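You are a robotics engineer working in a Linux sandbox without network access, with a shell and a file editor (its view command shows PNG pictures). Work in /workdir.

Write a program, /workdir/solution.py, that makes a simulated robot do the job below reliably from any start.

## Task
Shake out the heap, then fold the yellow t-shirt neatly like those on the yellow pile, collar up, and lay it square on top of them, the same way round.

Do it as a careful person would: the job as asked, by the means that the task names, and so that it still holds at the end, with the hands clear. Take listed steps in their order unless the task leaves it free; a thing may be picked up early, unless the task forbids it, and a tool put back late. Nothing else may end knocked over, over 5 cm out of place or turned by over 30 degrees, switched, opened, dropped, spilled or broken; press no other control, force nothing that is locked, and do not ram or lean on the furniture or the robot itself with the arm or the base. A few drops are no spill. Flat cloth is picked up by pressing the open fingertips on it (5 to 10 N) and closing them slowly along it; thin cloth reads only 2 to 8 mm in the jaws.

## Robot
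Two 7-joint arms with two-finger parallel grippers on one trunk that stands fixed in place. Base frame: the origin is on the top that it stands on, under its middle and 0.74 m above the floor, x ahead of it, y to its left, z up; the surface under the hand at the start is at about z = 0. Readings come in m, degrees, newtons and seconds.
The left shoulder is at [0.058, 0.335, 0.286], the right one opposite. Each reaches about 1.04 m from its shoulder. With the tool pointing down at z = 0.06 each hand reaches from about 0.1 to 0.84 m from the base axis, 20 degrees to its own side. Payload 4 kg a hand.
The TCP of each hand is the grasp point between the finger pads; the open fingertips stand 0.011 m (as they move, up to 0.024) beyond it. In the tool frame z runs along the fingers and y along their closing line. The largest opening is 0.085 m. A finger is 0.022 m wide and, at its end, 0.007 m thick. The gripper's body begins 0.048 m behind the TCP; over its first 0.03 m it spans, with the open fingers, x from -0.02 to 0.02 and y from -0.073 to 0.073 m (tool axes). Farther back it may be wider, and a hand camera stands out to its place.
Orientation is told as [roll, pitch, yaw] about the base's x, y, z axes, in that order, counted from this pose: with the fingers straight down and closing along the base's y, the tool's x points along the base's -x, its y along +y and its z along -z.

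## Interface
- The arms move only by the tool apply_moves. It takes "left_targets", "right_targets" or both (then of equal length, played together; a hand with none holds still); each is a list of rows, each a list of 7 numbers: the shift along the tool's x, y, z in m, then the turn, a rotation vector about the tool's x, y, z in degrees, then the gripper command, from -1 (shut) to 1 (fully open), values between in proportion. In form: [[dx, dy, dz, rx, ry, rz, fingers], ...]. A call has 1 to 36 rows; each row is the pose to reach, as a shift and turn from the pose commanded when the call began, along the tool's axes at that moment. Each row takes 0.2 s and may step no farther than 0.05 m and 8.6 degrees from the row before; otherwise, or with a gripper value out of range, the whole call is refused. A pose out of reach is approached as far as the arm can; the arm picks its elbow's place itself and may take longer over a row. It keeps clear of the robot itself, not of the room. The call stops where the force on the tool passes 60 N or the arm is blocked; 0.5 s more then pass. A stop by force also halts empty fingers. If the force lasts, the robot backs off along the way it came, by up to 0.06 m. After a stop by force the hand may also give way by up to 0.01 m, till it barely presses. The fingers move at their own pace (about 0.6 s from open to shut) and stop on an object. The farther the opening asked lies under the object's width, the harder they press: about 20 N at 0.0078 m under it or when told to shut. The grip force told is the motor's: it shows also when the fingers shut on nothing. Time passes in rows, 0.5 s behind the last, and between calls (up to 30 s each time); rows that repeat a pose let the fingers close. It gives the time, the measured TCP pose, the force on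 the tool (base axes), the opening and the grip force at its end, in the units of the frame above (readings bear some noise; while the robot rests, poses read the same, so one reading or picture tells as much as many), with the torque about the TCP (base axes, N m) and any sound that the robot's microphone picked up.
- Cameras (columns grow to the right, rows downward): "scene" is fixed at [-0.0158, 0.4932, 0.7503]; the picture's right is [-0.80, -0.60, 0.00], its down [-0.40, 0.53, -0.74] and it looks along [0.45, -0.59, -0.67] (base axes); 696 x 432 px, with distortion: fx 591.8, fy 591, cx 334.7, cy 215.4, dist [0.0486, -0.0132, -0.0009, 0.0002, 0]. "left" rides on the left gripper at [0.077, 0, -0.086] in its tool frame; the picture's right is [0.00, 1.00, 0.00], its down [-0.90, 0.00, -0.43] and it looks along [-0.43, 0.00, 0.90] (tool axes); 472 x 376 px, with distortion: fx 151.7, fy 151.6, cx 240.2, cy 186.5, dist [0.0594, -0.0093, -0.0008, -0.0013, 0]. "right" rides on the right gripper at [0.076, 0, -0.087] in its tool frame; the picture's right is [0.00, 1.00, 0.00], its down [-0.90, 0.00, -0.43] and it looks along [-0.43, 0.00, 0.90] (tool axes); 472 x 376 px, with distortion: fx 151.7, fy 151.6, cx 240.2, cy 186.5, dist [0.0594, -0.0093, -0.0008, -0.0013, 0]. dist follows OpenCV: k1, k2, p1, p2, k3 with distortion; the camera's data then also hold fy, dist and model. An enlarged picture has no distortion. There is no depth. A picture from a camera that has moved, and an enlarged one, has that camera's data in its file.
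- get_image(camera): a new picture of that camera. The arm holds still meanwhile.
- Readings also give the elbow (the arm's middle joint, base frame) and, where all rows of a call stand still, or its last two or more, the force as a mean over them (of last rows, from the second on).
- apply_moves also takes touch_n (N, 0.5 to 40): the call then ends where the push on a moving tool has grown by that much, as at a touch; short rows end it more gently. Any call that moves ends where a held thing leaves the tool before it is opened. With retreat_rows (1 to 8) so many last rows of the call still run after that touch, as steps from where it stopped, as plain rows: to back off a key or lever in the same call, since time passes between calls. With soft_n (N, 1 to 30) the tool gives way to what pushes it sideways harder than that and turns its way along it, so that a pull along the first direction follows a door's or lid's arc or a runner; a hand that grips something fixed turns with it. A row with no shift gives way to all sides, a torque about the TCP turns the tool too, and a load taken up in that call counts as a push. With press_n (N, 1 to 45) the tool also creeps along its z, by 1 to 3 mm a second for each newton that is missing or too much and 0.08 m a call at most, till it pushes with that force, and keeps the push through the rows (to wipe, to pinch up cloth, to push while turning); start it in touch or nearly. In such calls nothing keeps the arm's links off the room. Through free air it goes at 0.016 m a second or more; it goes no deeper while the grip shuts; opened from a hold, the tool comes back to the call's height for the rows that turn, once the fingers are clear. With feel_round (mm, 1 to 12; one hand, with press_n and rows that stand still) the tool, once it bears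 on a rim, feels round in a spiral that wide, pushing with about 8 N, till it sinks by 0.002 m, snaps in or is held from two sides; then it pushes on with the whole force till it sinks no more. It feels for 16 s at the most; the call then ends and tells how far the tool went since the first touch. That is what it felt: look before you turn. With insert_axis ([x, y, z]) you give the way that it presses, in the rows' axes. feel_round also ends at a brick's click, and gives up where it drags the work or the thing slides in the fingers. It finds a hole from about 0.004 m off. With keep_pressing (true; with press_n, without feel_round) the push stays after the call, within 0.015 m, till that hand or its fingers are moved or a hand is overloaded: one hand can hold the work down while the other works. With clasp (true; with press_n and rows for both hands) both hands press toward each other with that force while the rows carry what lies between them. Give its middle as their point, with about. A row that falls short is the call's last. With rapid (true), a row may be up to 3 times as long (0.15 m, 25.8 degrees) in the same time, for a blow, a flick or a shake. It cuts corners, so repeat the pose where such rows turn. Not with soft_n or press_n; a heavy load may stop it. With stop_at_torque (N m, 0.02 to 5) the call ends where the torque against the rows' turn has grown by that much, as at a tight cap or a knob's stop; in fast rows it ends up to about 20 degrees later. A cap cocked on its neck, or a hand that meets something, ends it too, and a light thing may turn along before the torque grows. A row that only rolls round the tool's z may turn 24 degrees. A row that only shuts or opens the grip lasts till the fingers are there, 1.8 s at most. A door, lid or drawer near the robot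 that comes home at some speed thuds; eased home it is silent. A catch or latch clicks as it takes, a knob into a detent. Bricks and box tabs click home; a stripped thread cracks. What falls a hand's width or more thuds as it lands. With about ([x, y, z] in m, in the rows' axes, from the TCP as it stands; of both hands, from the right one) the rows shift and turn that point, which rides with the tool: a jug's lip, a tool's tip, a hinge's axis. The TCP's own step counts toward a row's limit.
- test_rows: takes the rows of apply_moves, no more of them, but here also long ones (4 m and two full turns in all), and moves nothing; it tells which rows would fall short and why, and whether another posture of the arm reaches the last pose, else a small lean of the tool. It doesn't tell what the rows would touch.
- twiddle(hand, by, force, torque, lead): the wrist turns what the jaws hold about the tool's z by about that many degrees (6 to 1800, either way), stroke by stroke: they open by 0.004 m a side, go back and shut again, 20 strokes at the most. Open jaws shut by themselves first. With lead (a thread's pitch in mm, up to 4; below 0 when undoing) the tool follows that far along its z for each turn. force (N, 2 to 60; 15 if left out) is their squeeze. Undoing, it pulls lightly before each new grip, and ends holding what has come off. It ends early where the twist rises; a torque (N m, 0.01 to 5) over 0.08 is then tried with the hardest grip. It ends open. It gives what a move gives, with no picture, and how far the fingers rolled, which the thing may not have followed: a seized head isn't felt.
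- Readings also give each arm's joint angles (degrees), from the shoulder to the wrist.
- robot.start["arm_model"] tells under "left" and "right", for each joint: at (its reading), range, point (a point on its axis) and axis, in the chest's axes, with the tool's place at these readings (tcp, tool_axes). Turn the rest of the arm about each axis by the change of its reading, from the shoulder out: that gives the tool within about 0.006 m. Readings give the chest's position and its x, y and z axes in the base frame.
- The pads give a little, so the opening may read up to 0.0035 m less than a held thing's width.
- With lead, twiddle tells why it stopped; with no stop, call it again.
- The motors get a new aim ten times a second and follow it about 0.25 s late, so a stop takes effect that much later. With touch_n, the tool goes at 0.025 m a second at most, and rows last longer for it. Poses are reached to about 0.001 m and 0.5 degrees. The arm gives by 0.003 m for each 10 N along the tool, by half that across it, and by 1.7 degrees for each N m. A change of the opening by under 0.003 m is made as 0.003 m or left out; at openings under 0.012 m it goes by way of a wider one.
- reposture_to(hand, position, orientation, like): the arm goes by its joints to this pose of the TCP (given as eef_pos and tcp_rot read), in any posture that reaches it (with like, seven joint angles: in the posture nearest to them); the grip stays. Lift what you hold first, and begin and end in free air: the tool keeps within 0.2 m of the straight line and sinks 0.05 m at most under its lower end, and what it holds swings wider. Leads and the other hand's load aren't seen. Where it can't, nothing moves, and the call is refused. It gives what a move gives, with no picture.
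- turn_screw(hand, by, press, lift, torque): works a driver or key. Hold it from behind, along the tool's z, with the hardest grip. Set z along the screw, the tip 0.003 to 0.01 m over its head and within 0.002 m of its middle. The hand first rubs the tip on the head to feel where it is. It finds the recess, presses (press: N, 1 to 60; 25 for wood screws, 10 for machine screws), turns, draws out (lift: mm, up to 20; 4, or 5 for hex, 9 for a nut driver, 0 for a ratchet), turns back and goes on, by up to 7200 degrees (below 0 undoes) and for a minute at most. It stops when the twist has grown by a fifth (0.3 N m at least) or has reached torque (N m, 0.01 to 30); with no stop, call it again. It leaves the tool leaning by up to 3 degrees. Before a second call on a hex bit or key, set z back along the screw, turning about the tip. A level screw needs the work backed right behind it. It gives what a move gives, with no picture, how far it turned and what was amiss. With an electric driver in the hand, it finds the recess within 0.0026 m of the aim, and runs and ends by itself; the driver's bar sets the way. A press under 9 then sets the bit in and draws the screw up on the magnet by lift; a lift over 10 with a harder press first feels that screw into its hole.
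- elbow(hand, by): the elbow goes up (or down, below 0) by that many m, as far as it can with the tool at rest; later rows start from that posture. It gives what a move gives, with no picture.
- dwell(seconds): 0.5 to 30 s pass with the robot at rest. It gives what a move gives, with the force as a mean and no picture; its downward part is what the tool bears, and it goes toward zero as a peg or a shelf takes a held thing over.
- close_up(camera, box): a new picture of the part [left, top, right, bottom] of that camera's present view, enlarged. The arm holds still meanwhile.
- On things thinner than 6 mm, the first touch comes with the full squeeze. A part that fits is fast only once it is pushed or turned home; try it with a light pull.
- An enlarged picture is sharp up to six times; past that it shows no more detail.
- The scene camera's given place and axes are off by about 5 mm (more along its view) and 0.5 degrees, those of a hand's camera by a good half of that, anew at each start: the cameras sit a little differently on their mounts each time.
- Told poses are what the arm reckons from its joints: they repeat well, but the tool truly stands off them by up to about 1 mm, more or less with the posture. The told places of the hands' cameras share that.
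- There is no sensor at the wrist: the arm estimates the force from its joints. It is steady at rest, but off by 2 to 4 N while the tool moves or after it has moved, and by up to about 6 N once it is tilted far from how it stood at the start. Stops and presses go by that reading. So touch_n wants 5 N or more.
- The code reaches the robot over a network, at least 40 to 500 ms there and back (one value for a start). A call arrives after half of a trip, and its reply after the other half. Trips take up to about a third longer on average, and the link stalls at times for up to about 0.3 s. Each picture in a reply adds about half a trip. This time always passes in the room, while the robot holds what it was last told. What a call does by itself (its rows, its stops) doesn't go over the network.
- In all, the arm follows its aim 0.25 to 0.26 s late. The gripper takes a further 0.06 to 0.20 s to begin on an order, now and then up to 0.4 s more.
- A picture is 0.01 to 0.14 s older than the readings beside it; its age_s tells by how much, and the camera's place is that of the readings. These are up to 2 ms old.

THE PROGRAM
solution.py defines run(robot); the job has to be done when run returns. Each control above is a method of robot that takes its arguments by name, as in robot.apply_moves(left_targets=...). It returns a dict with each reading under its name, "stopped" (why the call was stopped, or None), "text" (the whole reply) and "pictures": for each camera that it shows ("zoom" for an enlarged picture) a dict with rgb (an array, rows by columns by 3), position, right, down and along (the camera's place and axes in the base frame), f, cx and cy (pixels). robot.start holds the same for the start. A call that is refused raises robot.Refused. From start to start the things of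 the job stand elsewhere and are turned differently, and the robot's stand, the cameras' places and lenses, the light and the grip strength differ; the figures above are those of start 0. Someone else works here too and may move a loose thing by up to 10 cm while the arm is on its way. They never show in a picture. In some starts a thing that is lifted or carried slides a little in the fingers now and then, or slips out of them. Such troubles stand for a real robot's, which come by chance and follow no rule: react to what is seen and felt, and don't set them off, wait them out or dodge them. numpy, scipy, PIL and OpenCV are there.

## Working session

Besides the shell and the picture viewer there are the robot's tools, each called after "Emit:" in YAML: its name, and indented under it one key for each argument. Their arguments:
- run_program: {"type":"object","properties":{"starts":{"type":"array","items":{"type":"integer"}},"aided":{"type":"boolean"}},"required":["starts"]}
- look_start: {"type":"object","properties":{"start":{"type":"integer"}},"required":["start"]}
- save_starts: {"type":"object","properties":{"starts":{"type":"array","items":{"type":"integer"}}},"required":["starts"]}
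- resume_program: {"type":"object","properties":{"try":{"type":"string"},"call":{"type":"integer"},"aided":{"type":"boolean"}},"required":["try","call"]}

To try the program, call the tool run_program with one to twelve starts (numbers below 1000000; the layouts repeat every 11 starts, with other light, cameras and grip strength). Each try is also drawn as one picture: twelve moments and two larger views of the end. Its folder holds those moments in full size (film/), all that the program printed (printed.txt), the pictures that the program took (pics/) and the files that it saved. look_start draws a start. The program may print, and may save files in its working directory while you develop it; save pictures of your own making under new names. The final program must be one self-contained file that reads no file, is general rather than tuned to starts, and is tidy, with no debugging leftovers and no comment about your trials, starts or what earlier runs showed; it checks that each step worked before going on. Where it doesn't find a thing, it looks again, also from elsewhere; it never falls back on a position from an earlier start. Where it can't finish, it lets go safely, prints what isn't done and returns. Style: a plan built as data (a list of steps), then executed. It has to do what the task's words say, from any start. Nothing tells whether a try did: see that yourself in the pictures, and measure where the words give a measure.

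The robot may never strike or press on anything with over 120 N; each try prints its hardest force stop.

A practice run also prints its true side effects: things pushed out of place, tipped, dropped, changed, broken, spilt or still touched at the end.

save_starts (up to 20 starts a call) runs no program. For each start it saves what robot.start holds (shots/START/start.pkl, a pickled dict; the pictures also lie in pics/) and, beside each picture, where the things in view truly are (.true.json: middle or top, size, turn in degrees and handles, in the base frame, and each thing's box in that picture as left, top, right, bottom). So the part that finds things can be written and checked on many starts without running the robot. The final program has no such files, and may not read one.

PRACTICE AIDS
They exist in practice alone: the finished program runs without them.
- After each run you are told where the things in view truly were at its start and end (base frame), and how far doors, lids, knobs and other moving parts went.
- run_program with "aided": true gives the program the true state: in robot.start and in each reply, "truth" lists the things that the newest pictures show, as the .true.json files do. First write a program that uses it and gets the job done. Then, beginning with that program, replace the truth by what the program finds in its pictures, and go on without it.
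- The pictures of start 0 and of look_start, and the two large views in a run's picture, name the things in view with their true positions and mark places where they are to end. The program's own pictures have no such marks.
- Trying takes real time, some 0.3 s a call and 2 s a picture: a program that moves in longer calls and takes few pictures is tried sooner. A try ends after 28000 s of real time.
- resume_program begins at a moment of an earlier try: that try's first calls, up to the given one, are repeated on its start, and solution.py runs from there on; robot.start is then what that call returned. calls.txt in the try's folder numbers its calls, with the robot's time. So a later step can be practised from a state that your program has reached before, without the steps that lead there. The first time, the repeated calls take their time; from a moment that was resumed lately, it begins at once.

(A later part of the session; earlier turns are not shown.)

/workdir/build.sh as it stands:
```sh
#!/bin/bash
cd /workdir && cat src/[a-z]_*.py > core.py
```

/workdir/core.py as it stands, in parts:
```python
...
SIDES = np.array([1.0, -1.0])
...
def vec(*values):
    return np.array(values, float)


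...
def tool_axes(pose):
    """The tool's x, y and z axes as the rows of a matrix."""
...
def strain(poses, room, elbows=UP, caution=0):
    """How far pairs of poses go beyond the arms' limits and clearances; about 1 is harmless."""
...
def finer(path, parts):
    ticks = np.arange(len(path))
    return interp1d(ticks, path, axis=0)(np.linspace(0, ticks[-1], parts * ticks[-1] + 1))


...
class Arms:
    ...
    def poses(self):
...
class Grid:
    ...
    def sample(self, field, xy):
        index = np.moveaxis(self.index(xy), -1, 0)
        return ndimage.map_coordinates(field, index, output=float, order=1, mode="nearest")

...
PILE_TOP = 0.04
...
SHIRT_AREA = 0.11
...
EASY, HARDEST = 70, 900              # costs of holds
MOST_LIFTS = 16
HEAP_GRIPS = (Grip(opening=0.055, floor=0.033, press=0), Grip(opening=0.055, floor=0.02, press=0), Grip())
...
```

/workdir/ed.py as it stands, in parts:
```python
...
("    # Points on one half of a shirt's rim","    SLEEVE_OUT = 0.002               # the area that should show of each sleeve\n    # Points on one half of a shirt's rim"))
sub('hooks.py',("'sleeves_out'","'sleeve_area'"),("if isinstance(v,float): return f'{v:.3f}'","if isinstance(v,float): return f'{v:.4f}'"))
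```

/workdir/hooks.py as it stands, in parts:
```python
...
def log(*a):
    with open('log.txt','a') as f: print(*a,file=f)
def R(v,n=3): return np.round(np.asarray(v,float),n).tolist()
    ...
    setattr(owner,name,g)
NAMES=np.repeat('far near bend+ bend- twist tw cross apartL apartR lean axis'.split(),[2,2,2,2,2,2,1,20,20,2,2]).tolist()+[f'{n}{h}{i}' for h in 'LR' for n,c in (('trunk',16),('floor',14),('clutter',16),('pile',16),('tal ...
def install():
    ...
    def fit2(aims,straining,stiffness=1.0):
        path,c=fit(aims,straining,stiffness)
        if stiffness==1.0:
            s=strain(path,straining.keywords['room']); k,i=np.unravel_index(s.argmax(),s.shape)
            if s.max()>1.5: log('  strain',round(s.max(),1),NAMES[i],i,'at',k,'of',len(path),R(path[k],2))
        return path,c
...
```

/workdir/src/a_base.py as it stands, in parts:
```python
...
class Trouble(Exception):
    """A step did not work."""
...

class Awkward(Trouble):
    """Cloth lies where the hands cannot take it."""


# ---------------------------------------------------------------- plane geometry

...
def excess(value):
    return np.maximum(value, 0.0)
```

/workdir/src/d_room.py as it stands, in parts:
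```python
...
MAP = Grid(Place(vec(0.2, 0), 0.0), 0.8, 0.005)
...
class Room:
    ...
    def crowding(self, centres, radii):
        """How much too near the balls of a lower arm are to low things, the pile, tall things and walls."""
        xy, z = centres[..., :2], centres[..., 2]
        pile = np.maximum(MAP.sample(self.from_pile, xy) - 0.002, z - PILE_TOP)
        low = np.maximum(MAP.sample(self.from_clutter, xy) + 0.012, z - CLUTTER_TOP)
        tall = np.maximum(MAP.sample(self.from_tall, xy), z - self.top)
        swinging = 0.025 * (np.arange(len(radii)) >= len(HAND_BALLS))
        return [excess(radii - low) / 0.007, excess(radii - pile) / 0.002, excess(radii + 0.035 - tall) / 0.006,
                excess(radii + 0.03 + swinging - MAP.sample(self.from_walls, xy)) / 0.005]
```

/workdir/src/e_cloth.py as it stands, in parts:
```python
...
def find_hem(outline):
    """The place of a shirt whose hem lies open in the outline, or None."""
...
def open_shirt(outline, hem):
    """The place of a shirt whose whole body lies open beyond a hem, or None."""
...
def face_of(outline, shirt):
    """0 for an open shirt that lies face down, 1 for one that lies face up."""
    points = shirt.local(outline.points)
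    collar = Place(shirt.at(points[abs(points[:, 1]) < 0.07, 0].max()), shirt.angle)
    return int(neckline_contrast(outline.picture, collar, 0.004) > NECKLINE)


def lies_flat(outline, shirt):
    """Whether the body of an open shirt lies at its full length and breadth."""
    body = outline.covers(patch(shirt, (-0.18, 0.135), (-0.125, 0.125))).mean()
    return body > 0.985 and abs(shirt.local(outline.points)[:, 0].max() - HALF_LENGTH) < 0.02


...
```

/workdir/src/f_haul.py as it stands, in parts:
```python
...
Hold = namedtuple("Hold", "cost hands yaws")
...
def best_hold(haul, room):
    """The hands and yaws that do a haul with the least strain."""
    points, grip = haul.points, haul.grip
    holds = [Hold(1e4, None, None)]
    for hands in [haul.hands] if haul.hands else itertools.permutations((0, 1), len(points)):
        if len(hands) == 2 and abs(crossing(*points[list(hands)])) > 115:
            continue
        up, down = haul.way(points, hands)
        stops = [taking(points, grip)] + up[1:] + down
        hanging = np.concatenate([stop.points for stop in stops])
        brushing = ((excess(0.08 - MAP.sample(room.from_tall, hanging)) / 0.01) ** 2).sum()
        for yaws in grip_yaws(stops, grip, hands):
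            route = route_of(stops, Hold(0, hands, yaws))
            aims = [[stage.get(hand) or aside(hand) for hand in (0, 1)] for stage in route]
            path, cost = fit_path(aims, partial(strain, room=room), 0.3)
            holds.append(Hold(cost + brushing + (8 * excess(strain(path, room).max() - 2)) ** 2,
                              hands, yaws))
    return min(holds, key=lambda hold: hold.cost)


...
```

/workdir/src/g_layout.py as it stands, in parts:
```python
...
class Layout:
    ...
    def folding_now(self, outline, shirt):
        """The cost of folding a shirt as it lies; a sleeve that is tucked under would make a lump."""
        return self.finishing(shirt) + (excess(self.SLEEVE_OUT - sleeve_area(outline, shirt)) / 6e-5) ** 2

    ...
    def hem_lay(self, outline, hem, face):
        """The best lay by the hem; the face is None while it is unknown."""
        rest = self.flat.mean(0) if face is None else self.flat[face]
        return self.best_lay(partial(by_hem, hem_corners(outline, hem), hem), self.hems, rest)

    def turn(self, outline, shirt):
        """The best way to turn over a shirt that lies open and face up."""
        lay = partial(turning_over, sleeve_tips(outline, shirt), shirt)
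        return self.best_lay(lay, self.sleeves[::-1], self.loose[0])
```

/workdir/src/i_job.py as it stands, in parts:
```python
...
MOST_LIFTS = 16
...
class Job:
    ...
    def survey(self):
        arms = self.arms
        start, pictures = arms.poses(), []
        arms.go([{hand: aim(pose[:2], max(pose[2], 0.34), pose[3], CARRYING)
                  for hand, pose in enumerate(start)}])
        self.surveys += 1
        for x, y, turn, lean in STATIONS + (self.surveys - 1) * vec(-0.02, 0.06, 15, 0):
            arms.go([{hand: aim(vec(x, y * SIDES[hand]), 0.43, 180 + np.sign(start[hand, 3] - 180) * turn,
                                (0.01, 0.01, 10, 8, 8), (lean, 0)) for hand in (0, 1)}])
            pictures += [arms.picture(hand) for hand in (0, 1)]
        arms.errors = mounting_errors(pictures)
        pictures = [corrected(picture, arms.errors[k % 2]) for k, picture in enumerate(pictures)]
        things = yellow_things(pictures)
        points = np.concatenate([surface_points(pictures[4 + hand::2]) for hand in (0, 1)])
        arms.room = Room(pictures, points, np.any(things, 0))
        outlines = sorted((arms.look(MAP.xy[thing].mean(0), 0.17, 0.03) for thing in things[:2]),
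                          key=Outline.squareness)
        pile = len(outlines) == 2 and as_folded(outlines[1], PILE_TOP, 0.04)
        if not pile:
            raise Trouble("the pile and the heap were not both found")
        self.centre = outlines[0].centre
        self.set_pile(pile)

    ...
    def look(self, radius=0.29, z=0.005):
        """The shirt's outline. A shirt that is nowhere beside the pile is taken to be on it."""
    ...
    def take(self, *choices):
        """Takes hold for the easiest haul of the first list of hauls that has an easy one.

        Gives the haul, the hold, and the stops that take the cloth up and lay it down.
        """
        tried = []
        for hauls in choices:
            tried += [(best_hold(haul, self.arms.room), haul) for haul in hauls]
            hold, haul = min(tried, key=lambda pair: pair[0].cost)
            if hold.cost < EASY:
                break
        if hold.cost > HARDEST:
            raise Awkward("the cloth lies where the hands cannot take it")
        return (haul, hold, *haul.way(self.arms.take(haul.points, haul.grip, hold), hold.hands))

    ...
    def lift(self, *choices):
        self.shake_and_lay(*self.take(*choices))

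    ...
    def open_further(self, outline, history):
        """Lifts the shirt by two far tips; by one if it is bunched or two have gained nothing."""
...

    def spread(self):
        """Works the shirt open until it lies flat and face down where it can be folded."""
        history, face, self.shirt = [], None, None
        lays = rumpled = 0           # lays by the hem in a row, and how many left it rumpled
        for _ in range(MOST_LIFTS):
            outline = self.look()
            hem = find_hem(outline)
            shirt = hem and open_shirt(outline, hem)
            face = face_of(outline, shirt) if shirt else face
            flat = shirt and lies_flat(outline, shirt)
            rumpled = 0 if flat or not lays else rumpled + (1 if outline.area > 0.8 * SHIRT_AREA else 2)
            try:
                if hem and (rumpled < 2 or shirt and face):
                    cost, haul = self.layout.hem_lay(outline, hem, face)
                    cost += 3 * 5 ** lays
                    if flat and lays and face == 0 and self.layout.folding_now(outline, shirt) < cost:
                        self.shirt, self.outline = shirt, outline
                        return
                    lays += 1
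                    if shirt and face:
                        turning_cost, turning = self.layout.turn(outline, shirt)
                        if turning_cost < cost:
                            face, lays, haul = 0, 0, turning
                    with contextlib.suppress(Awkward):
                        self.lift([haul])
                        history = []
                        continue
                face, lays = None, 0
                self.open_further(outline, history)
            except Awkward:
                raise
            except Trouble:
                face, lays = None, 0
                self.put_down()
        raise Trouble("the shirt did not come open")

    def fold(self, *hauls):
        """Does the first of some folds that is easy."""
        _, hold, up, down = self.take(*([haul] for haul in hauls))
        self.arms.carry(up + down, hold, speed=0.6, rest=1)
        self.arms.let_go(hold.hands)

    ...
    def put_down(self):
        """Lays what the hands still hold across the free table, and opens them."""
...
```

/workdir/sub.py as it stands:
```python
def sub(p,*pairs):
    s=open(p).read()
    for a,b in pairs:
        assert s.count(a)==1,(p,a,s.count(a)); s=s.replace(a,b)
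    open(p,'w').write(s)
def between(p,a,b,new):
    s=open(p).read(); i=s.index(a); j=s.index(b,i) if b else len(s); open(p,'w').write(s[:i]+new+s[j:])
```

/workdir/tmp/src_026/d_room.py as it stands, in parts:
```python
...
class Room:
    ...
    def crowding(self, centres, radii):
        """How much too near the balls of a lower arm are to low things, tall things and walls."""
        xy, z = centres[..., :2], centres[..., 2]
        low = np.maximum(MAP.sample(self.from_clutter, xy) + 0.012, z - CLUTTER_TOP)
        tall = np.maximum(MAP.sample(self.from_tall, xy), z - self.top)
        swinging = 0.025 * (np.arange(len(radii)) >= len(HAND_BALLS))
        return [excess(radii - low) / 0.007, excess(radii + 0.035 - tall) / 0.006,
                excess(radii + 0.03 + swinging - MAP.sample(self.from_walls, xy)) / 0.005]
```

```bash
cd /workdir; grep -vE '^  #' tmp/fake_5_0.txt | cut -c1-220 | sed -n 1,90p; echo; grep -vE '^  #' tmp/fake_6_1.txt | cut -c1-220 | sed -n 30,100p
```

```text
> look [0.237, 0.143] 0.1700 0.0300 
  drift 4 of 8 0.1 tw 10 [[18.0, -21.0, 6.0, 102.0, 6.0, 93.0, -12.0], [27.0, 14.0, -61.0, 85.0, 20.0, 88.0, -77.0]]
  drift 0 of 4 0.1 tw 10 [[19.0, -21.0, 6.0, 102.0, 6.0, 93.0, -13.0], [27.0, 14.0, -61.0, 85.0, 20.0, 88.0, -78.0]]
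< look O([0.238, 0.144],0.0291,True)
> look [0.292, -0.233] 0.1700 0.0300 
< look O([0.294, -0.233],0.0176,True)
> take [[0.292, -0.233]] (None,0.0550,0,0.0010,0.0330,0) (0.7206,(0),(None)) 
< take [[0.287, -0.235]]
> look [0.524, 0.337] 0.2900 0.0050 P([0.237, 0.143],-22) 
< look O([0.527, 0.352],0.0281,True)
> take [[0.511, 0.192]] (None,0.0400,0,0.0010,0.0000,7) (0.3378,(0),(None)) 
< take [[0.51, 0.188]]
> look [0.524, 0.337] 0.2900 0.0050 P([0.237, 0.143],-22) 
< look O([0.527, 0.351],0.0363,True)
> take [[0.5, 0.145], [0.559, 0.559]] (None,0.0400,0,0.0010,0.0000,7) (5.2472,(1,0),(None,None)) 
< take [[0.503, 0.142], [0.561, 0.555]]
> stretch 0.4500 
< stretch 0.4350
> look [0.412, 0.383] 0.2900 0.0050 P([0.237, 0.143],-22) 
< look O([0.503, 0.376],0.0601,True)
> take [[0.356, 0.446], [0.526, 0.146]] (None,0.0400,0,0.0010,0.0000,7) (7.5728,(0,1),(None,None)) 
< take [[0.357, 0.443], [0.529, 0.143]]
> stretch 0.4500 
< stretch 0.4340
> look [0.4, 0.386] 0.2900 0.0050 P([0.237, 0.143],-22) 
< look O([0.442, 0.375],0.1244,True)
< find_hem P([0.443, 0.374],-15)
> hem_lay O([0.442, 0.375],0.1244,True) P([0.443, 0.374],-15) None 
< hem_lay (117.3826,Haul(0, 1)->[[0.65, 0.2], [0.39, 0.2]])
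> take [[0.303, 0.54], [0.239, 0.302]] ([[0.26, 0.966], [-0.26, -0.966]],0.0320,0,0.0010,0.0000,7) (15.7889,(0,1),[164.917, 344.917]) 
< take [[0.305, 0.546], [0.238, 0.296]]
> stretch 0.2620 
< stretch 0.2577
! go Trouble('the arms found no way')
> put_down 
> look [0.524, 0.337] 0.2900 0.0050 P([0.237, 0.143],-22) 
< look O([0.442, 0.374],0.1242,True)
< find_hem P([0.442, 0.375],-15)
< open_shirt P([0.44, 0.375],-15)
< lies_flat True
> hem_lay O([0.442, 0.374],0.1242,True) P([0.442, 0.375],-15) 0 
< hem_lay (105.0859,Haul(0, 1)->[[0.65, 0.2], [0.39, 0.2]])
> take [[0.303, 0.538], [0.239, 0.301]] ([[0.265, 0.964], [-0.265, -0.964]],0.0320,0,0.0010,0.0000,7) (16.0153,(0,1),[164.604, 344.604]) 
< take [[0.305, 0.545], [0.237, 0.295]]
> stretch 0.2620 
< stretch 0.2577
! go Trouble('the arms found no way')
> put_down 
> look [0.524, 0.337] 0.2900 0.0050 P([0.237, 0.143],-22) 
< look O([0.442, 0.374],0.1242,True)
< find_hem P([0.442, 0.375],-15)
< open_shirt P([0.44, 0.375],-15)
< lies_flat True
> hem_lay O([0.442, 0.374],0.1242,True) P([0.442, 0.375],-15) 0 
< hem_lay (105.0859,Haul(0, 1)->[[0.65, 0.2], [0.39, 0.2]])
> take [[0.303, 0.538], [0.239, 0.301]] ([[0.265, 0.964], [-0.265, -0.964]],0.0320,0,0.0010,0.0000,7) (16.0153,(0,1),[164.604, 344.604]) 
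  drift 12 of 15 2.5 apartL 32 [[-14.0, 18.0, 33.0, 121.0, -11.0, 45.0, 69.0], [57.0, 60.0, -47.0, 51.0, 37.0, 81.0, 73.0]]
  drift 0 of 3 2.5 apartL 32 [[-14.0, 18.0, 33.0, 121.0, -11.0, 45.0, 69.0], [57.0, 60.0, -47.0, 51.0, 37.0, 81.0, 73.0]]
  drift 0 of 3 2.5 apartL 32 [[-14.0, 18.0, 33.0, 121.0, -11.0, 45.0, 69.0], [67.0, 54.0, -15.0, 52.0, 10.0, 76.0, 86.0]]
< take [[0.305, 0.545], [0.237, 0.295]]
> stretch 0.2620 
< stretch 0.2577
! go Trouble('the arms found no way')
> put_down 
> look [0.524, 0.337] 0.2900 0.0050 P([0.237, 0.143],-22) 
< look O([0.442, 0.374],0.1242,True)
< find_hem P([0.442, 0.375],-15)
< open_shirt P([0.44, 0.375],-15)
< lies_flat True
> hem_lay O([0.442, 0.374],0.1242,True) P([0.442, 0.375],-15) 0 
< hem_lay (105.0859,Haul(0, 1)->[[0.65, 0.2], [0.39, 0.2]])
> take [[0.303, 0.538], [0.239, 0.301]] ([[0.265, 0.964], [-0.265, -0.964]],0.0320,0,0.0010,0.0000,7) (16.0153,(0,1),[164.604, 344.604]) 
  drift 12 of 15 3.3 apartL 32 [[-8.0, 19.0, 41.0, 121.0, -15.0, 46.0, 74.0], [63.0, 55.0, -25.0, 51.0, 18.0, 77.0, 82.0]]
  drift 0 of 3 3.3 apartL 32 [[-8.0, 19.0, 41.0, 121.0, -15.0, 46.0, 74.0], [63.0, 55.0, -25.0, 51.0, 18.0, 77.0, 82.0]]
  drift 0 of 2 2.7 apartL 31 [[-13.0, 28.0, 36.0, 124.0, -23.0, 36.0, 80.0], [64.0, 59.0, -23.0, 55.0, 20.0, 70.0, 80.0]]
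< take [[0.305, 0.545], [0.237, 0.295]]
> stretch 0.2620 
< stretch 0.2577
! go Trouble('the arms found no way')
> put_down 
> look [0.524, 0.337] 0.2900 0.0050 P([0.237, 0.143],-22) 
< look O([0.442, 0.374],0.1242,True)
< find_hem P([0.442, 0.375],-15)
< open_shirt P([0.44, 0.375],-15)
< lies_flat True
> hem_lay O([0.442, 0.374],0.1242,True) P([0.442, 0.375],-15) 0 
< hem_lay (105.0859,Haul(0, 1)->[[0.65, 0.2], [0.39, 0.2]])
> take [[0.303, 0.538], [0.239, 0.301]] ([[0.265, 0.964], [-0.265, -0.964]],0.0320,0,0.0010,0.0000,7) (16.0153,(0,1),[164.604, 344.604]) 
< take [[0.305, 0.545], [0.237, 0.295]]
> stretch 0.2620 

< look O([0.426, -0.075],0.1234,True)
< find_hem P([0.427, -0.071],-75)
> hem_lay O([0.426, -0.075],0.1234,True) P([0.427, -0.071],-75) None 
< hem_lay (198.4062,Haul(1, 0)->[[0.57, -0.11], [0.44, 0.11]])
> take [[0.498, 0.13], [0.261, 0.066]] ([[0.966, 0.257], [-0.966, -0.257]],0.0320,0,0.0010,0.0000,7) (14.2719,(1,0),[284.906, 104.906]) 
< take [[0.504, 0.132], [0.255, 0.064]]
> stretch 0.2620 
< stretch 0.2577
  strain 1.7 pileL0 103 at 23 of 24 [[0.44, 0.11, 0.01, 3.6, 13.49, 4.9], [0.57, -0.11, 0.01, 210.33, -13.36, 18.07]]
! go Trouble('the arms found no way')
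> put_down 
> look [0.434, -0.161] 0.2900 0.0050 P([0.308, 0.197],11) 
< look O([0.426, -0.076],0.1232,True)
< find_hem P([0.426, -0.071],-75)
< open_shirt P([0.427, -0.081],-75)
< lies_flat True
> hem_lay O([0.426, -0.076],0.1232,True) P([0.426, -0.071],-75) 1 
< hem_lay (282.9923,Haul(0, 1)->[[0.53, 0.14], [0.28, 0.08]])
> turn O([0.426, -0.076],0.1232,True) P([0.427, -0.081],-75) 
< turn (171.8583,Haul(0, 1)->[[0.16, 0.02], [0.35, -0.31]])
> take [[0.659, -0.11], [0.239, -0.223]] (None,0.0400,0,0.0010,0.0000,7) (39.2400,(0,1),(None,None)) 
< take [[0.656, -0.113], [0.241, -0.227]]
> stretch 0.4300 
< stretch 0.4202
  strain 2.0 tallR0 213 at 8 of 13 [[0.3, 0.1, 0.15, 135.05, 8.33, 6.11], [0.49, -0.23, 0.15, 183.15, 16.47, -41.79]]
  strain 1.8 near 3 at 0 of 3 [[0.17, 0.02, 0.02, 110.76, 15.77, 16.41], [0.34, -0.3, 0.02, 198.57, 5.9, 24.28]]
  drift 0 of 2 0.2 tw 10 [[69.0, 39.0, -27.0, 112.0, 37.0, 58.0, -51.0], [-68.0, 44.0, -62.0, 136.0, 35.0, 24.0, 1.0]]
> look [0.411, -0.055] 0.2900 0.0050 P([0.308, 0.197],11) 
< look O([0.348, -0.091],0.1244,True)
< find_hem P([0.348, -0.09],-150)
> hem_lay O([0.348, -0.091],0.1244,True) P([0.348, -0.09],-150) 0 
< hem_lay (78.6026,Haul(1, 0)->[[0.57, -0.11], [0.44, 0.11]])
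> take [[0.563, -0.108], [0.442, 0.101]] ([[0.497, -0.868], [-0.497, 0.868]],0.0320,0,0.0010,0.0000,7) (18.6266,(1,0),[209.795, 209.795]) 
< take [[0.566, -0.114], [0.44, 0.107]]
> stretch 0.2620 
< stretch 0.2577
! go Trouble('the arms found no way')
> put_down 
> look [0.434, -0.161] 0.2900 0.0050 P([0.308, 0.197],11) 
< look O([0.348, -0.091],0.1244,True)
< find_hem P([0.349, -0.09],-150)
< open_shirt P([0.35, -0.089],-150)
< lies_flat True
> hem_lay O([0.348, -0.091],0.1244,True) P([0.349, -0.09],-150) 0 
< hem_lay (78.0168,Haul(1, 0)->[[0.57, -0.11], [0.44, 0.11]])
> take [[0.562, -0.108], [0.443, 0.101]] ([[0.497, -0.868], [-0.497, 0.868]],0.0320,0,0.0010,0.0000,7) (18.0407,(1,0),[209.795, 209.795]) 
< take [[0.566, -0.113], [0.44, 0.106]]
> stretch 0.2620 
< stretch 0.2577
! go Trouble('the arms found no way')
> put_down 
> look [0.434, -0.161] 0.2900 0.0050 P([0.308, 0.197],11) 
< look O([0.348, -0.091],0.1244,True)
< find_hem P([0.349, -0.09],-150)
< open_shirt P([0.35, -0.089],-150)
< lies_flat True
> hem_lay O([0.348, -0.091],0.1244,True) P([0.349, -0.09],-150) 0 
< hem_lay (78.0168,Haul(1, 0)->[[0.57, -0.11], [0.44, 0.11]])
> take [[0.562, -0.108], [0.443, 0.101]] ([[0.497, -0.868], [-0.497, 0.868]],0.0320,0,0.0010,0.0000,7) (18.0407,(1,0),[209.795, 209.795]) 
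< take [[0.566, -0.113], [0.44, 0.106]]
> stretch 0.2620 
< stretch 0.2577
! go Trouble('the arms found no way')
> put_down 
> look [0.434, -0.161] 0.2900 0.0050 P([0.308, 0.197],11) 
  drift 6 of 12 0.0 far 0 [[69.0, 14.0, 62.0, 99.0, -16.0, 73.0, 15.0], [-29.0, -2.0, -43.0, 82.0, -1.0, 99.0, -18.0]]
  drift 0 of 6 0.0 far 0 [[69.0, 14.0, 62.0, 99.0, -16.0, 73.0, 15.0], [-29.0, -2.0, -43.0, 82.0, -1.0, 99.0, -18.0]]
< look O([0.348, -0.091],0.1244,True)
< find_hem P([0.349, -0.09],-150)
< open_shirt P([0.35, -0.089],-150)
< lies_flat True
```

```bash
cd /workdir; python3 - <<'EOF'
from sub import *
sub('hooks.py',("""            s=strain(path,straining.keywords['room']); k,i=np.unravel_index(s.argmax(),s.shape)
            if s.max()>1.5: log('  strain',round(s.max(),1),NAMES[i],i,'at',k,'of',len(path),R(path[k],2))""",
"""            fine=finer(path,3); s=strain(fine,straining.keywords['room']); k,i=np.unravel_index(s.argmax(),s.shape)
            if s.max()>2: log('  strain',round(s.max(),1),NAMES[i],i,'at',round(k/3,1),'of',len(path),R(fine[k],3))"""))
EOF
export OMP_NUM_THREADS=1 OPENBLAS_NUM_THREADS=1; sed -i 's/^MOST_LIFTS = 16/MOST_LIFTS = 9/' core.py; (python3 fake.py 5 > tmp/fa.txt 2>&1 & python3 fake.py 6 > tmp/fb.txt 2>&1; wait); ./build.sh; grep -E 'strain|^layout' tmp/fa.txt tmp/fb.txt | cut -c1-200 | awk '!(s[$0]++)' | head -50
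```

```text
tmp/fa.txt:layout 5 face 0 t 383 lays 4 Trouble('the shirt did not come open')
tmp/fa.txt:  strain 5.5 pileR1 198 at 12.7 of 14 [[0.649, 0.182, 0.023, 95.041, -8.084, -5.092], [0.391, 0.182, 0.025, 259.216, 12.949, 2.334]]
tmp/fa.txt:  strain 5.3 pileR1 198 at 18.7 of 20 [[0.649, 0.186, 0.021, 92.924, -8.046, -5.168], [0.391, 0.186, 0.022, 262.184, 7.564, 3.77]]
tmp/fa.txt:  strain 5.4 pileR1 198 at 22.7 of 24 [[0.649, 0.188, 0.019, 91.895, -8.029, -4.846], [0.391, 0.188, 0.02, 264.777, 7.707, 6.684]]
tmp/fa.txt:  strain 5.5 pileR1 198 at 12.7 of 14 [[0.649, 0.182, 0.023, 94.857, -8.104, -4.98], [0.391, 0.182, 0.026, 259.183, 13.17, 2.084]]
tmp/fa.txt:  strain 5.3 pileR1 198 at 18.7 of 20 [[0.649, 0.186, 0.021, 92.701, -8.049, -5.126], [0.391, 0.186, 0.022, 262.116, 7.561, 3.795]]
tmp/fa.txt:  strain 5.4 pileR1 198 at 22.7 of 24 [[0.649, 0.188, 0.019, 91.664, -8.033, -4.795], [0.391, 0.188, 0.02, 264.712, 7.677, 6.713]]
tmp/fa.txt:layout 5 face 1 t 285 lays 6 ok
tmp/fa.txt:  strain 6.2 apartL 25 at 4.7 of 7 [[0.403, -0.066, 0.065, 178.151, 3.433, 29.745], [0.67, -0.017, 0.034, 175.036, 12.246, 24.909]]
tmp/fb.txt:layout 6 face 0 t 372 lays 4 Trouble('the shirt did not come open')
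tmp/fb.txt:  strain 6.3 pileL0 103 at 12.7 of 14 [[0.426, 0.103, 0.024, 11.434, 3.09, -2.521], [0.555, -0.12, 0.024, 210.314, -11.261, 15.176]]
tmp/fb.txt:  strain 6.3 pileL0 103 at 18.7 of 20 [[0.43, 0.105, 0.021, 10.354, 8.827, 1.948], [0.558, -0.119, 0.021, 210.862, -13.573, 15.977]]
tmp/fb.txt:  strain 6.1 pileL0 103 at 22.7 of 24 [[0.432, 0.106, 0.021, 8.716, 12.464, 4.412], [0.56, -0.118, 0.019, 210.267, -12.953, 15.973]]
tmp/fb.txt:  strain 6.3 pileL0 103 at 12.7 of 14 [[0.426, 0.103, 0.024, 11.34, 3.145, -2.475], [0.555, -0.12, 0.024, 210.059, -11.211, 15.189]]
tmp/fb.txt:  strain 6.2 pileL0 103 at 18.7 of 20 [[0.43, 0.105, 0.021, 19.27, 6.412, 3.058], [0.558, -0.119, 0.021, 209.393, -11.837, 15.036]]
tmp/fb.txt:  strain 6.1 pileL0 103 at 22.7 of 24 [[0.432, 0.106, 0.021, 8.624, 12.509, 4.419], [0.56, -0.118, 0.019, 210.048, -12.954, 15.974]]
tmp/fb.txt:layout 6 face 1 t 353 lays 5 Trouble('the shirt did not come open')
tmp/fb.txt:  strain 3.6 bend- 7 at 11.3 of 13 [[0.182, 0.032, 0.031, 114.411, 14.995, 14.435], [0.372, -0.297, 0.033, 199.308, 8.438, -0.763]]
tmp/fb.txt:  strain 2.3 pileL1 104 at 8.7 of 10 [[0.435, 0.115, 0.026, 192.352, -10.187, -1.772], [0.571, -0.122, 0.026, 209.76, 0.004, -0.013]]
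tmp/fb.txt:  strain 4.1 pileL1 104 at 0.3 of 9 [[0.433, 0.103, 0.023, 191.799, -10.318, -1.792], [0.559, -0.117, 0.023, 209.765, 0.004, -0.014]]
tmp/fb.txt:  strain 3.4 pileL1 104 at 0.7 of 12 [[0.43, 0.101, 0.032, 192.837, -9.726, -1.778], [0.556, -0.119, 0.032, 209.754, 0.01, -0.026]]
tmp/fb.txt:  strain 6.8 pileL1 104 at 12.7 of 14 [[0.426, 0.103, 0.026, 191.769, -2.893, -12.538], [0.555, -0.12, 0.024, 210.875, -11.277, 15.175]]
tmp/fb.txt:  strain 6.3 pileL1 104 at 18.7 of 20 [[0.429, 0.105, 0.025, 192.517, -3.429, -11.136], [0.558, -0.119, 0.021, 210.716, -13.032, 15.594]]
tmp/fb.txt:  strain 6.1 pileL1 104 at 22.7 of 24 [[0.431, 0.106, 0.019, 201.056, -7.308, -2.863], [0.56, -0.118, 0.019, 211.078, -13.434, 16.304]]
tmp/fb.txt:  strain 2.2 pileL1 104 at 8.7 of 10 [[0.435, 0.115, 0.026, 192.769, -10.091, -1.842], [0.57, -0.122, 0.026, 209.79, -0.0, -0.006]]
tmp/fb.txt:  strain 4.0 pileL1 104 at 0.3 of 9 [[0.433, 0.103, 0.023, 192.23, -10.22, -1.862], [0.559, -0.117, 0.023, 209.776, 0.004, -0.014]]
tmp/fb.txt:  strain 6.8 pileL1 104 at 12.7 of 14 [[0.426, 0.103, 0.026, 191.844, -2.963, -12.545], [0.555, -0.12, 0.024, 211.038, -11.276, 15.176]]
tmp/fb.txt:  strain 6.3 pileL1 104 at 18.7 of 20 [[0.429, 0.105, 0.025, 192.594, -3.499, -11.148], [0.558, -0.119, 0.021, 210.881, -13.032, 15.594]]
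tmp/fb.txt:  strain 6.1 pileL1 104 at 22.7 of 24 [[0.431, 0.106, 0.019, 201.151, -7.371, -2.903], [0.56, -0.118, 0.019, 211.233, -13.432, 16.303]]
```

```bash
cd /workdir; cat > ed.py <<'EOF'
from sub import *
sub('src/d_room.py',
("""        pile = np.maximum(MAP.sample(self.from_pile, xy) - 0.002, z - PILE_TOP)
""",""),
("are to low things, the pile, tall things and walls","are to low things, tall things and walls"),
("excess(radii - low) / 0.007, excess(radii - pile) / 0.002, excess","excess(radii - low) / 0.007, excess"))
sub('src/f_haul.py',
("""            holds.append(Hold(cost + brushing + (8 * excess(strain(path, room).max() - 2)) ** 2,
                              hands, yaws))
    return min(holds, key=lambda hold: hold.cost)
""",'''            cost += (8 * excess(strain(path, room).max() - 2)) ** 2 + grazing(path[0, list(hands)], grip, room)
            holds.append(Hold(cost + brushing, hands, yaws))
    return min(holds, key=lambda hold: hold.cost)


def grazing(poses, grip, room):
    """The cost of open fingertips that may catch the pile as they come down beside it."""
    corners = vec(*itertools.product(SIDES * 0.011, SIDES * (grip.opening / 2 + 0.007)))
    gap = MAP.sample(room.from_pile, poses[:, None, :2] + corners @ tool_axes(poses)[:, :2, :2]).min()
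    return (excess(0.007 - gap) / 0.0004) ** 2 * (grip.floor < PILE_TOP)
'''))
sub('hooks.py',("('pile',16),",""))
EOF
python3 ed.py && ./build.sh; export OMP_NUM_THREADS=1 OPENBLAS_NUM_THREADS=1; time python3 t_lay.py;  time bash fk.sh
```

```text
0 26s n18 zone [ 0.48 -0.02] 30 cramp 7 tips 6 | o0 92 up92 [0.53 0.02] 270 cr4 hem14 sh55 [15, 3, 16, 280] | o1 29 up122 [ 0.38 -0.12] 210 cr4 hem1 sh11 [9, 1, 10, 4]
1 35s n18 zone [0.43 0.21] 315 cramp 3 tips 11 | o0 126 up145 [0.45 0.26] 30 cr2 hem20 sh1511 [1, 0, 61, 42] | o1 58 up180 [0.33 0.16] 225 cr10 hem5 sh59 [1, 2, 22, 17]
2 26s n18 zone [0.47 0.16] 315 cramp 0 tips 2 | o0 27 up67 [0.46 0.09] 90 cr1 hem7 sh8 [3, 5, 7, 5] | o1 23 up71 [0.48 0.13] 105 cr1 hem7 sh5 [2, 3, 6, 4]
3 26s n18 zone [0.49 0.19] 165 cramp 0 tips 2 | o0 46 up77 [0.51 0.16] 105 cr1 hem22 sh17 [3, 11, 6, 4] | o1 33 up90 [0.51 0.16] 105 cr1 hem9 sh6 [3, 11, 6, 4]
4 20s n18 zone [ 0.47 -0.01] 180 cramp 0 tips 5 | o0 57 up59 [0.46 0.03] 270 cr0 hem6 sh47 [5, 3, 6, 36] | o1 22 up85 [ 0.35 -0.08] 225 cr4 hem3 sh0 [3, 2, 6, 4]
5 27s n18 zone [0.46 0.37] 345 cramp 0 tips 5 | o0 128 up109 [0.52 0.12] 285 cr19 hem4 sh66 [83, 4, 7, 707] | o1 35 up135 [ 0.49 -0.07] 180 cr3 hem5 sh11 [6, 2, 15, 3]
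6 30s n18 zone [ 0.43 -0.09] 285 cramp 45 tips 10 | o0 279 up317 [ 0.35 -0.11] 60 cr34 hem16 sh731 [15, 24, 18, 171] | o1 115 up363 [ 0.37 -0.09] 195 cr31 hem4 sh313 [28, 5, 42, 4]
7 22s n18 zone [ 0.36 -0.02] 195 cramp 8 tips 7 | o0 53 up101 [ 0.3  -0.06] 255 cr8 hem10 sh19 [5, 7, 5, 19] | o1 43 up107 [ 0.34 -0.07] 210 cr0 hem5 sh34 [2, 2, 20, 13]
8 24s n18 zone [ 0.43 -0.05] 285 cramp 5 tips 7 | o0 69 up107 [ 0.44 -0.04] 285 cr8 hem6 sh4 [6, 4, 30, 16] | o1 46 up130 [ 0.38 -0.05] 195 cr9 hem1 sh9 [2, 2, 25, 6]
9 29s n18 zone [0.34 0.21] 135 cramp 0 tips 2 | o0 79 up88 [0.41 0.23] 120 cr0 hem33 sh22 [7, 17, 14, 9] | o1 52 up109 [0.41 0.23] 120 cr0 hem5 sh82 [7, 17, 14, 9]
10 25s n18 zone [ 0.44 -0.08] 285 cramp 41 tips 12 | o0 92 up184 [ 0.25 -0.07] 255 cr15 hem6 sh119 [11, 45, 12, 12] | o1 50 up185 [ 0.39 -0.07] 195 cr11 hem3 sh62 [8, 1, 23, 5]
layout 0 face 0 t 294 lays 7 ok
layout 0 face 1 t 314 lays 7 ok
  strain 3.5 clutterR0 165 at 0.0 of 3 [[0.202, -0.006, 0.019, 110.782, 25.421, 15.02], [0.375, -0.328, 0.017, 202.947, 2.32, 11.542]]
layout 1 face 0 t 248 lays 5 ok
layout 1 face 1 t 374 lays 9 ok
  strain 4.9 tallR4 185 at 13.0 of 14 [[0.429, 0.465, 0.007, 199.248, -0.336, -0.116], [0.538, 0.047, 0.007, 217.946, 6.324, -4.971]]
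  strain 4.8 tallR4 185 at 18.0 of 19 [[0.429, 0.465, 0.007, 198.936, -0.339, -0.115], [0.538, 0.046, 0.007, 219.062, 6.444, -4.844]]
  strain 5.0 tallR4 185 at 23.0 of 24 [[0.429, 0.465, 0.007, 199.176, -0.338, -0.116], [0.538, 0.046, 0.007, 219.948, 6.823, -4.25]]
layout 2 face 0 t 291 lays 5 ok
layout 2 face 1 t 322 lays 7 ok
layout 3 face 0 t 261 lays 5 ok
layout 3 face 1 t 342 lays 7 ok
layout 4 face 0 t 215 lays 5 ok
layout 4 face 1 t 319 lays 8 ok
layout 5 face 0 t 312 lays 7 ok
  strain 6.2 apartL 25 at 4.7 of 7 [[0.403, -0.066, 0.065, 178.151, 3.433, 29.745], [0.67, -0.017, 0.034, 175.036, 12.246, 24.909]]
layout 5 face 1 t 285 lays 7 ok
layout 6 face 0 t 239 lays 5 ok
layout 6 face 1 t 348 lays 8 ok
  strain 3.2 wallR0 197 at 7.0 of 18 [[0.292, -0.048, 0.37, 119.755, 16.302, -16.762], [0.716, 0.065, 0.37, 193.305, 44.867, 11.892]]
layout 7 face 0 t 233 lays 5 ok
  strain 3.1 tallR11 192 at 12.3 of 14 [[0.479, 0.123, 0.035, 194.761, 6.631, -25.428], [0.546, -0.126, 0.037, 196.928, -8.615, 13.006]]
layout 7 face 1 t 285 lays 7 ok
layout 8 face 0 t 278 lays 5 ok
layout 8 face 1 t 331 lays 7 ok
layout 9 face 0 t 239 lays 5 ok
layout 9 face 1 t 321 lays 6 ok
layout 10 face 0 t 261 lays 6 ok
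layout 10 face 1 t 323 lays 7 ok
real	2m41.510s
user	5m6.601s
sys	0m0.225s

real	3m1.341s
user	5m18.198s
sys	0m1.454s
```

```bash
cd /workdir; cat > ed.py <<'EOF'
from sub import *
sub('src/a_base.py',('''class Awkward(Trouble):
    """Cloth lies where the hands cannot take it."""


''',''))
sub('src/i_job.py',('raise Awkward(','raise Trouble('))
between('src/i_job.py','    def spread(self):','    def fold(self','''    def spread(self):
        """Works the shirt open until it lies flat and face down where it can be folded."""
        history, face, self.shirt = [], None, None
        lays = rumpled = mishaps = 0     # lays by the hem in a row, bad ones among them, failed lifts
        for _ in range(MOST_LIFTS):
            outline = self.look()
            hem = find_hem(outline)
            shirt = hem and open_shirt(outline, hem)
            face = face_of(outline, shirt) if shirt else face
            flat = shirt and lies_flat(outline, shirt)
            rumpled = 0 if flat or not lays else rumpled + (1 if outline.area > 0.8 * SHIRT_AREA else 2)
            try:
                if hem and mishaps < 2 and (rumpled < 2 or shirt and face):
                    cost, haul = self.layout.hem_lay(outline, hem, face)
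                    cost += 3 * 5 ** lays
                    if flat and lays and face == 0 and self.layout.folding_now(outline, shirt) < cost:
                        self.shirt, self.outline = shirt, outline
                        return
                    lays, history = lays + 1, []
                    if shirt and face:
                        turning_cost, turning = self.layout.turn(outline, shirt)
                        if turning_cost < cost:
                            face, lays, haul = 0, 0, turning
                    self.lift([haul])
                else:
                    face, lays = None, 0
                    self.open_further(outline, history)
                mishaps = 0
            except Trouble:
                if mishaps == 3:
                    raise
                face, lays, mishaps = None, 0, mishaps + 1
                self.put_down()
        raise Trouble("the shirt did not come open")

''')
sub('src/i_job.py',("MOST_LIFTS = 16","MOST_LIFTS = 20"))
sub('dev_main.py',("52*60","75*60"))
EOF
python3 ed.py && ./build.sh; export OMP_NUM_THREADS=1 OPENBLAS_NUM_THREADS=1; python3 fake.py 1 | grep -E '^layout|Err'; cp dev_main.py solution.py; rm -rf tmp/src_033; cp -r src tmp/src_033
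```

```text
layout 1 face 0 t 248 lays 5 ok
layout 1 face 1 t 374 lays 9 ok
```

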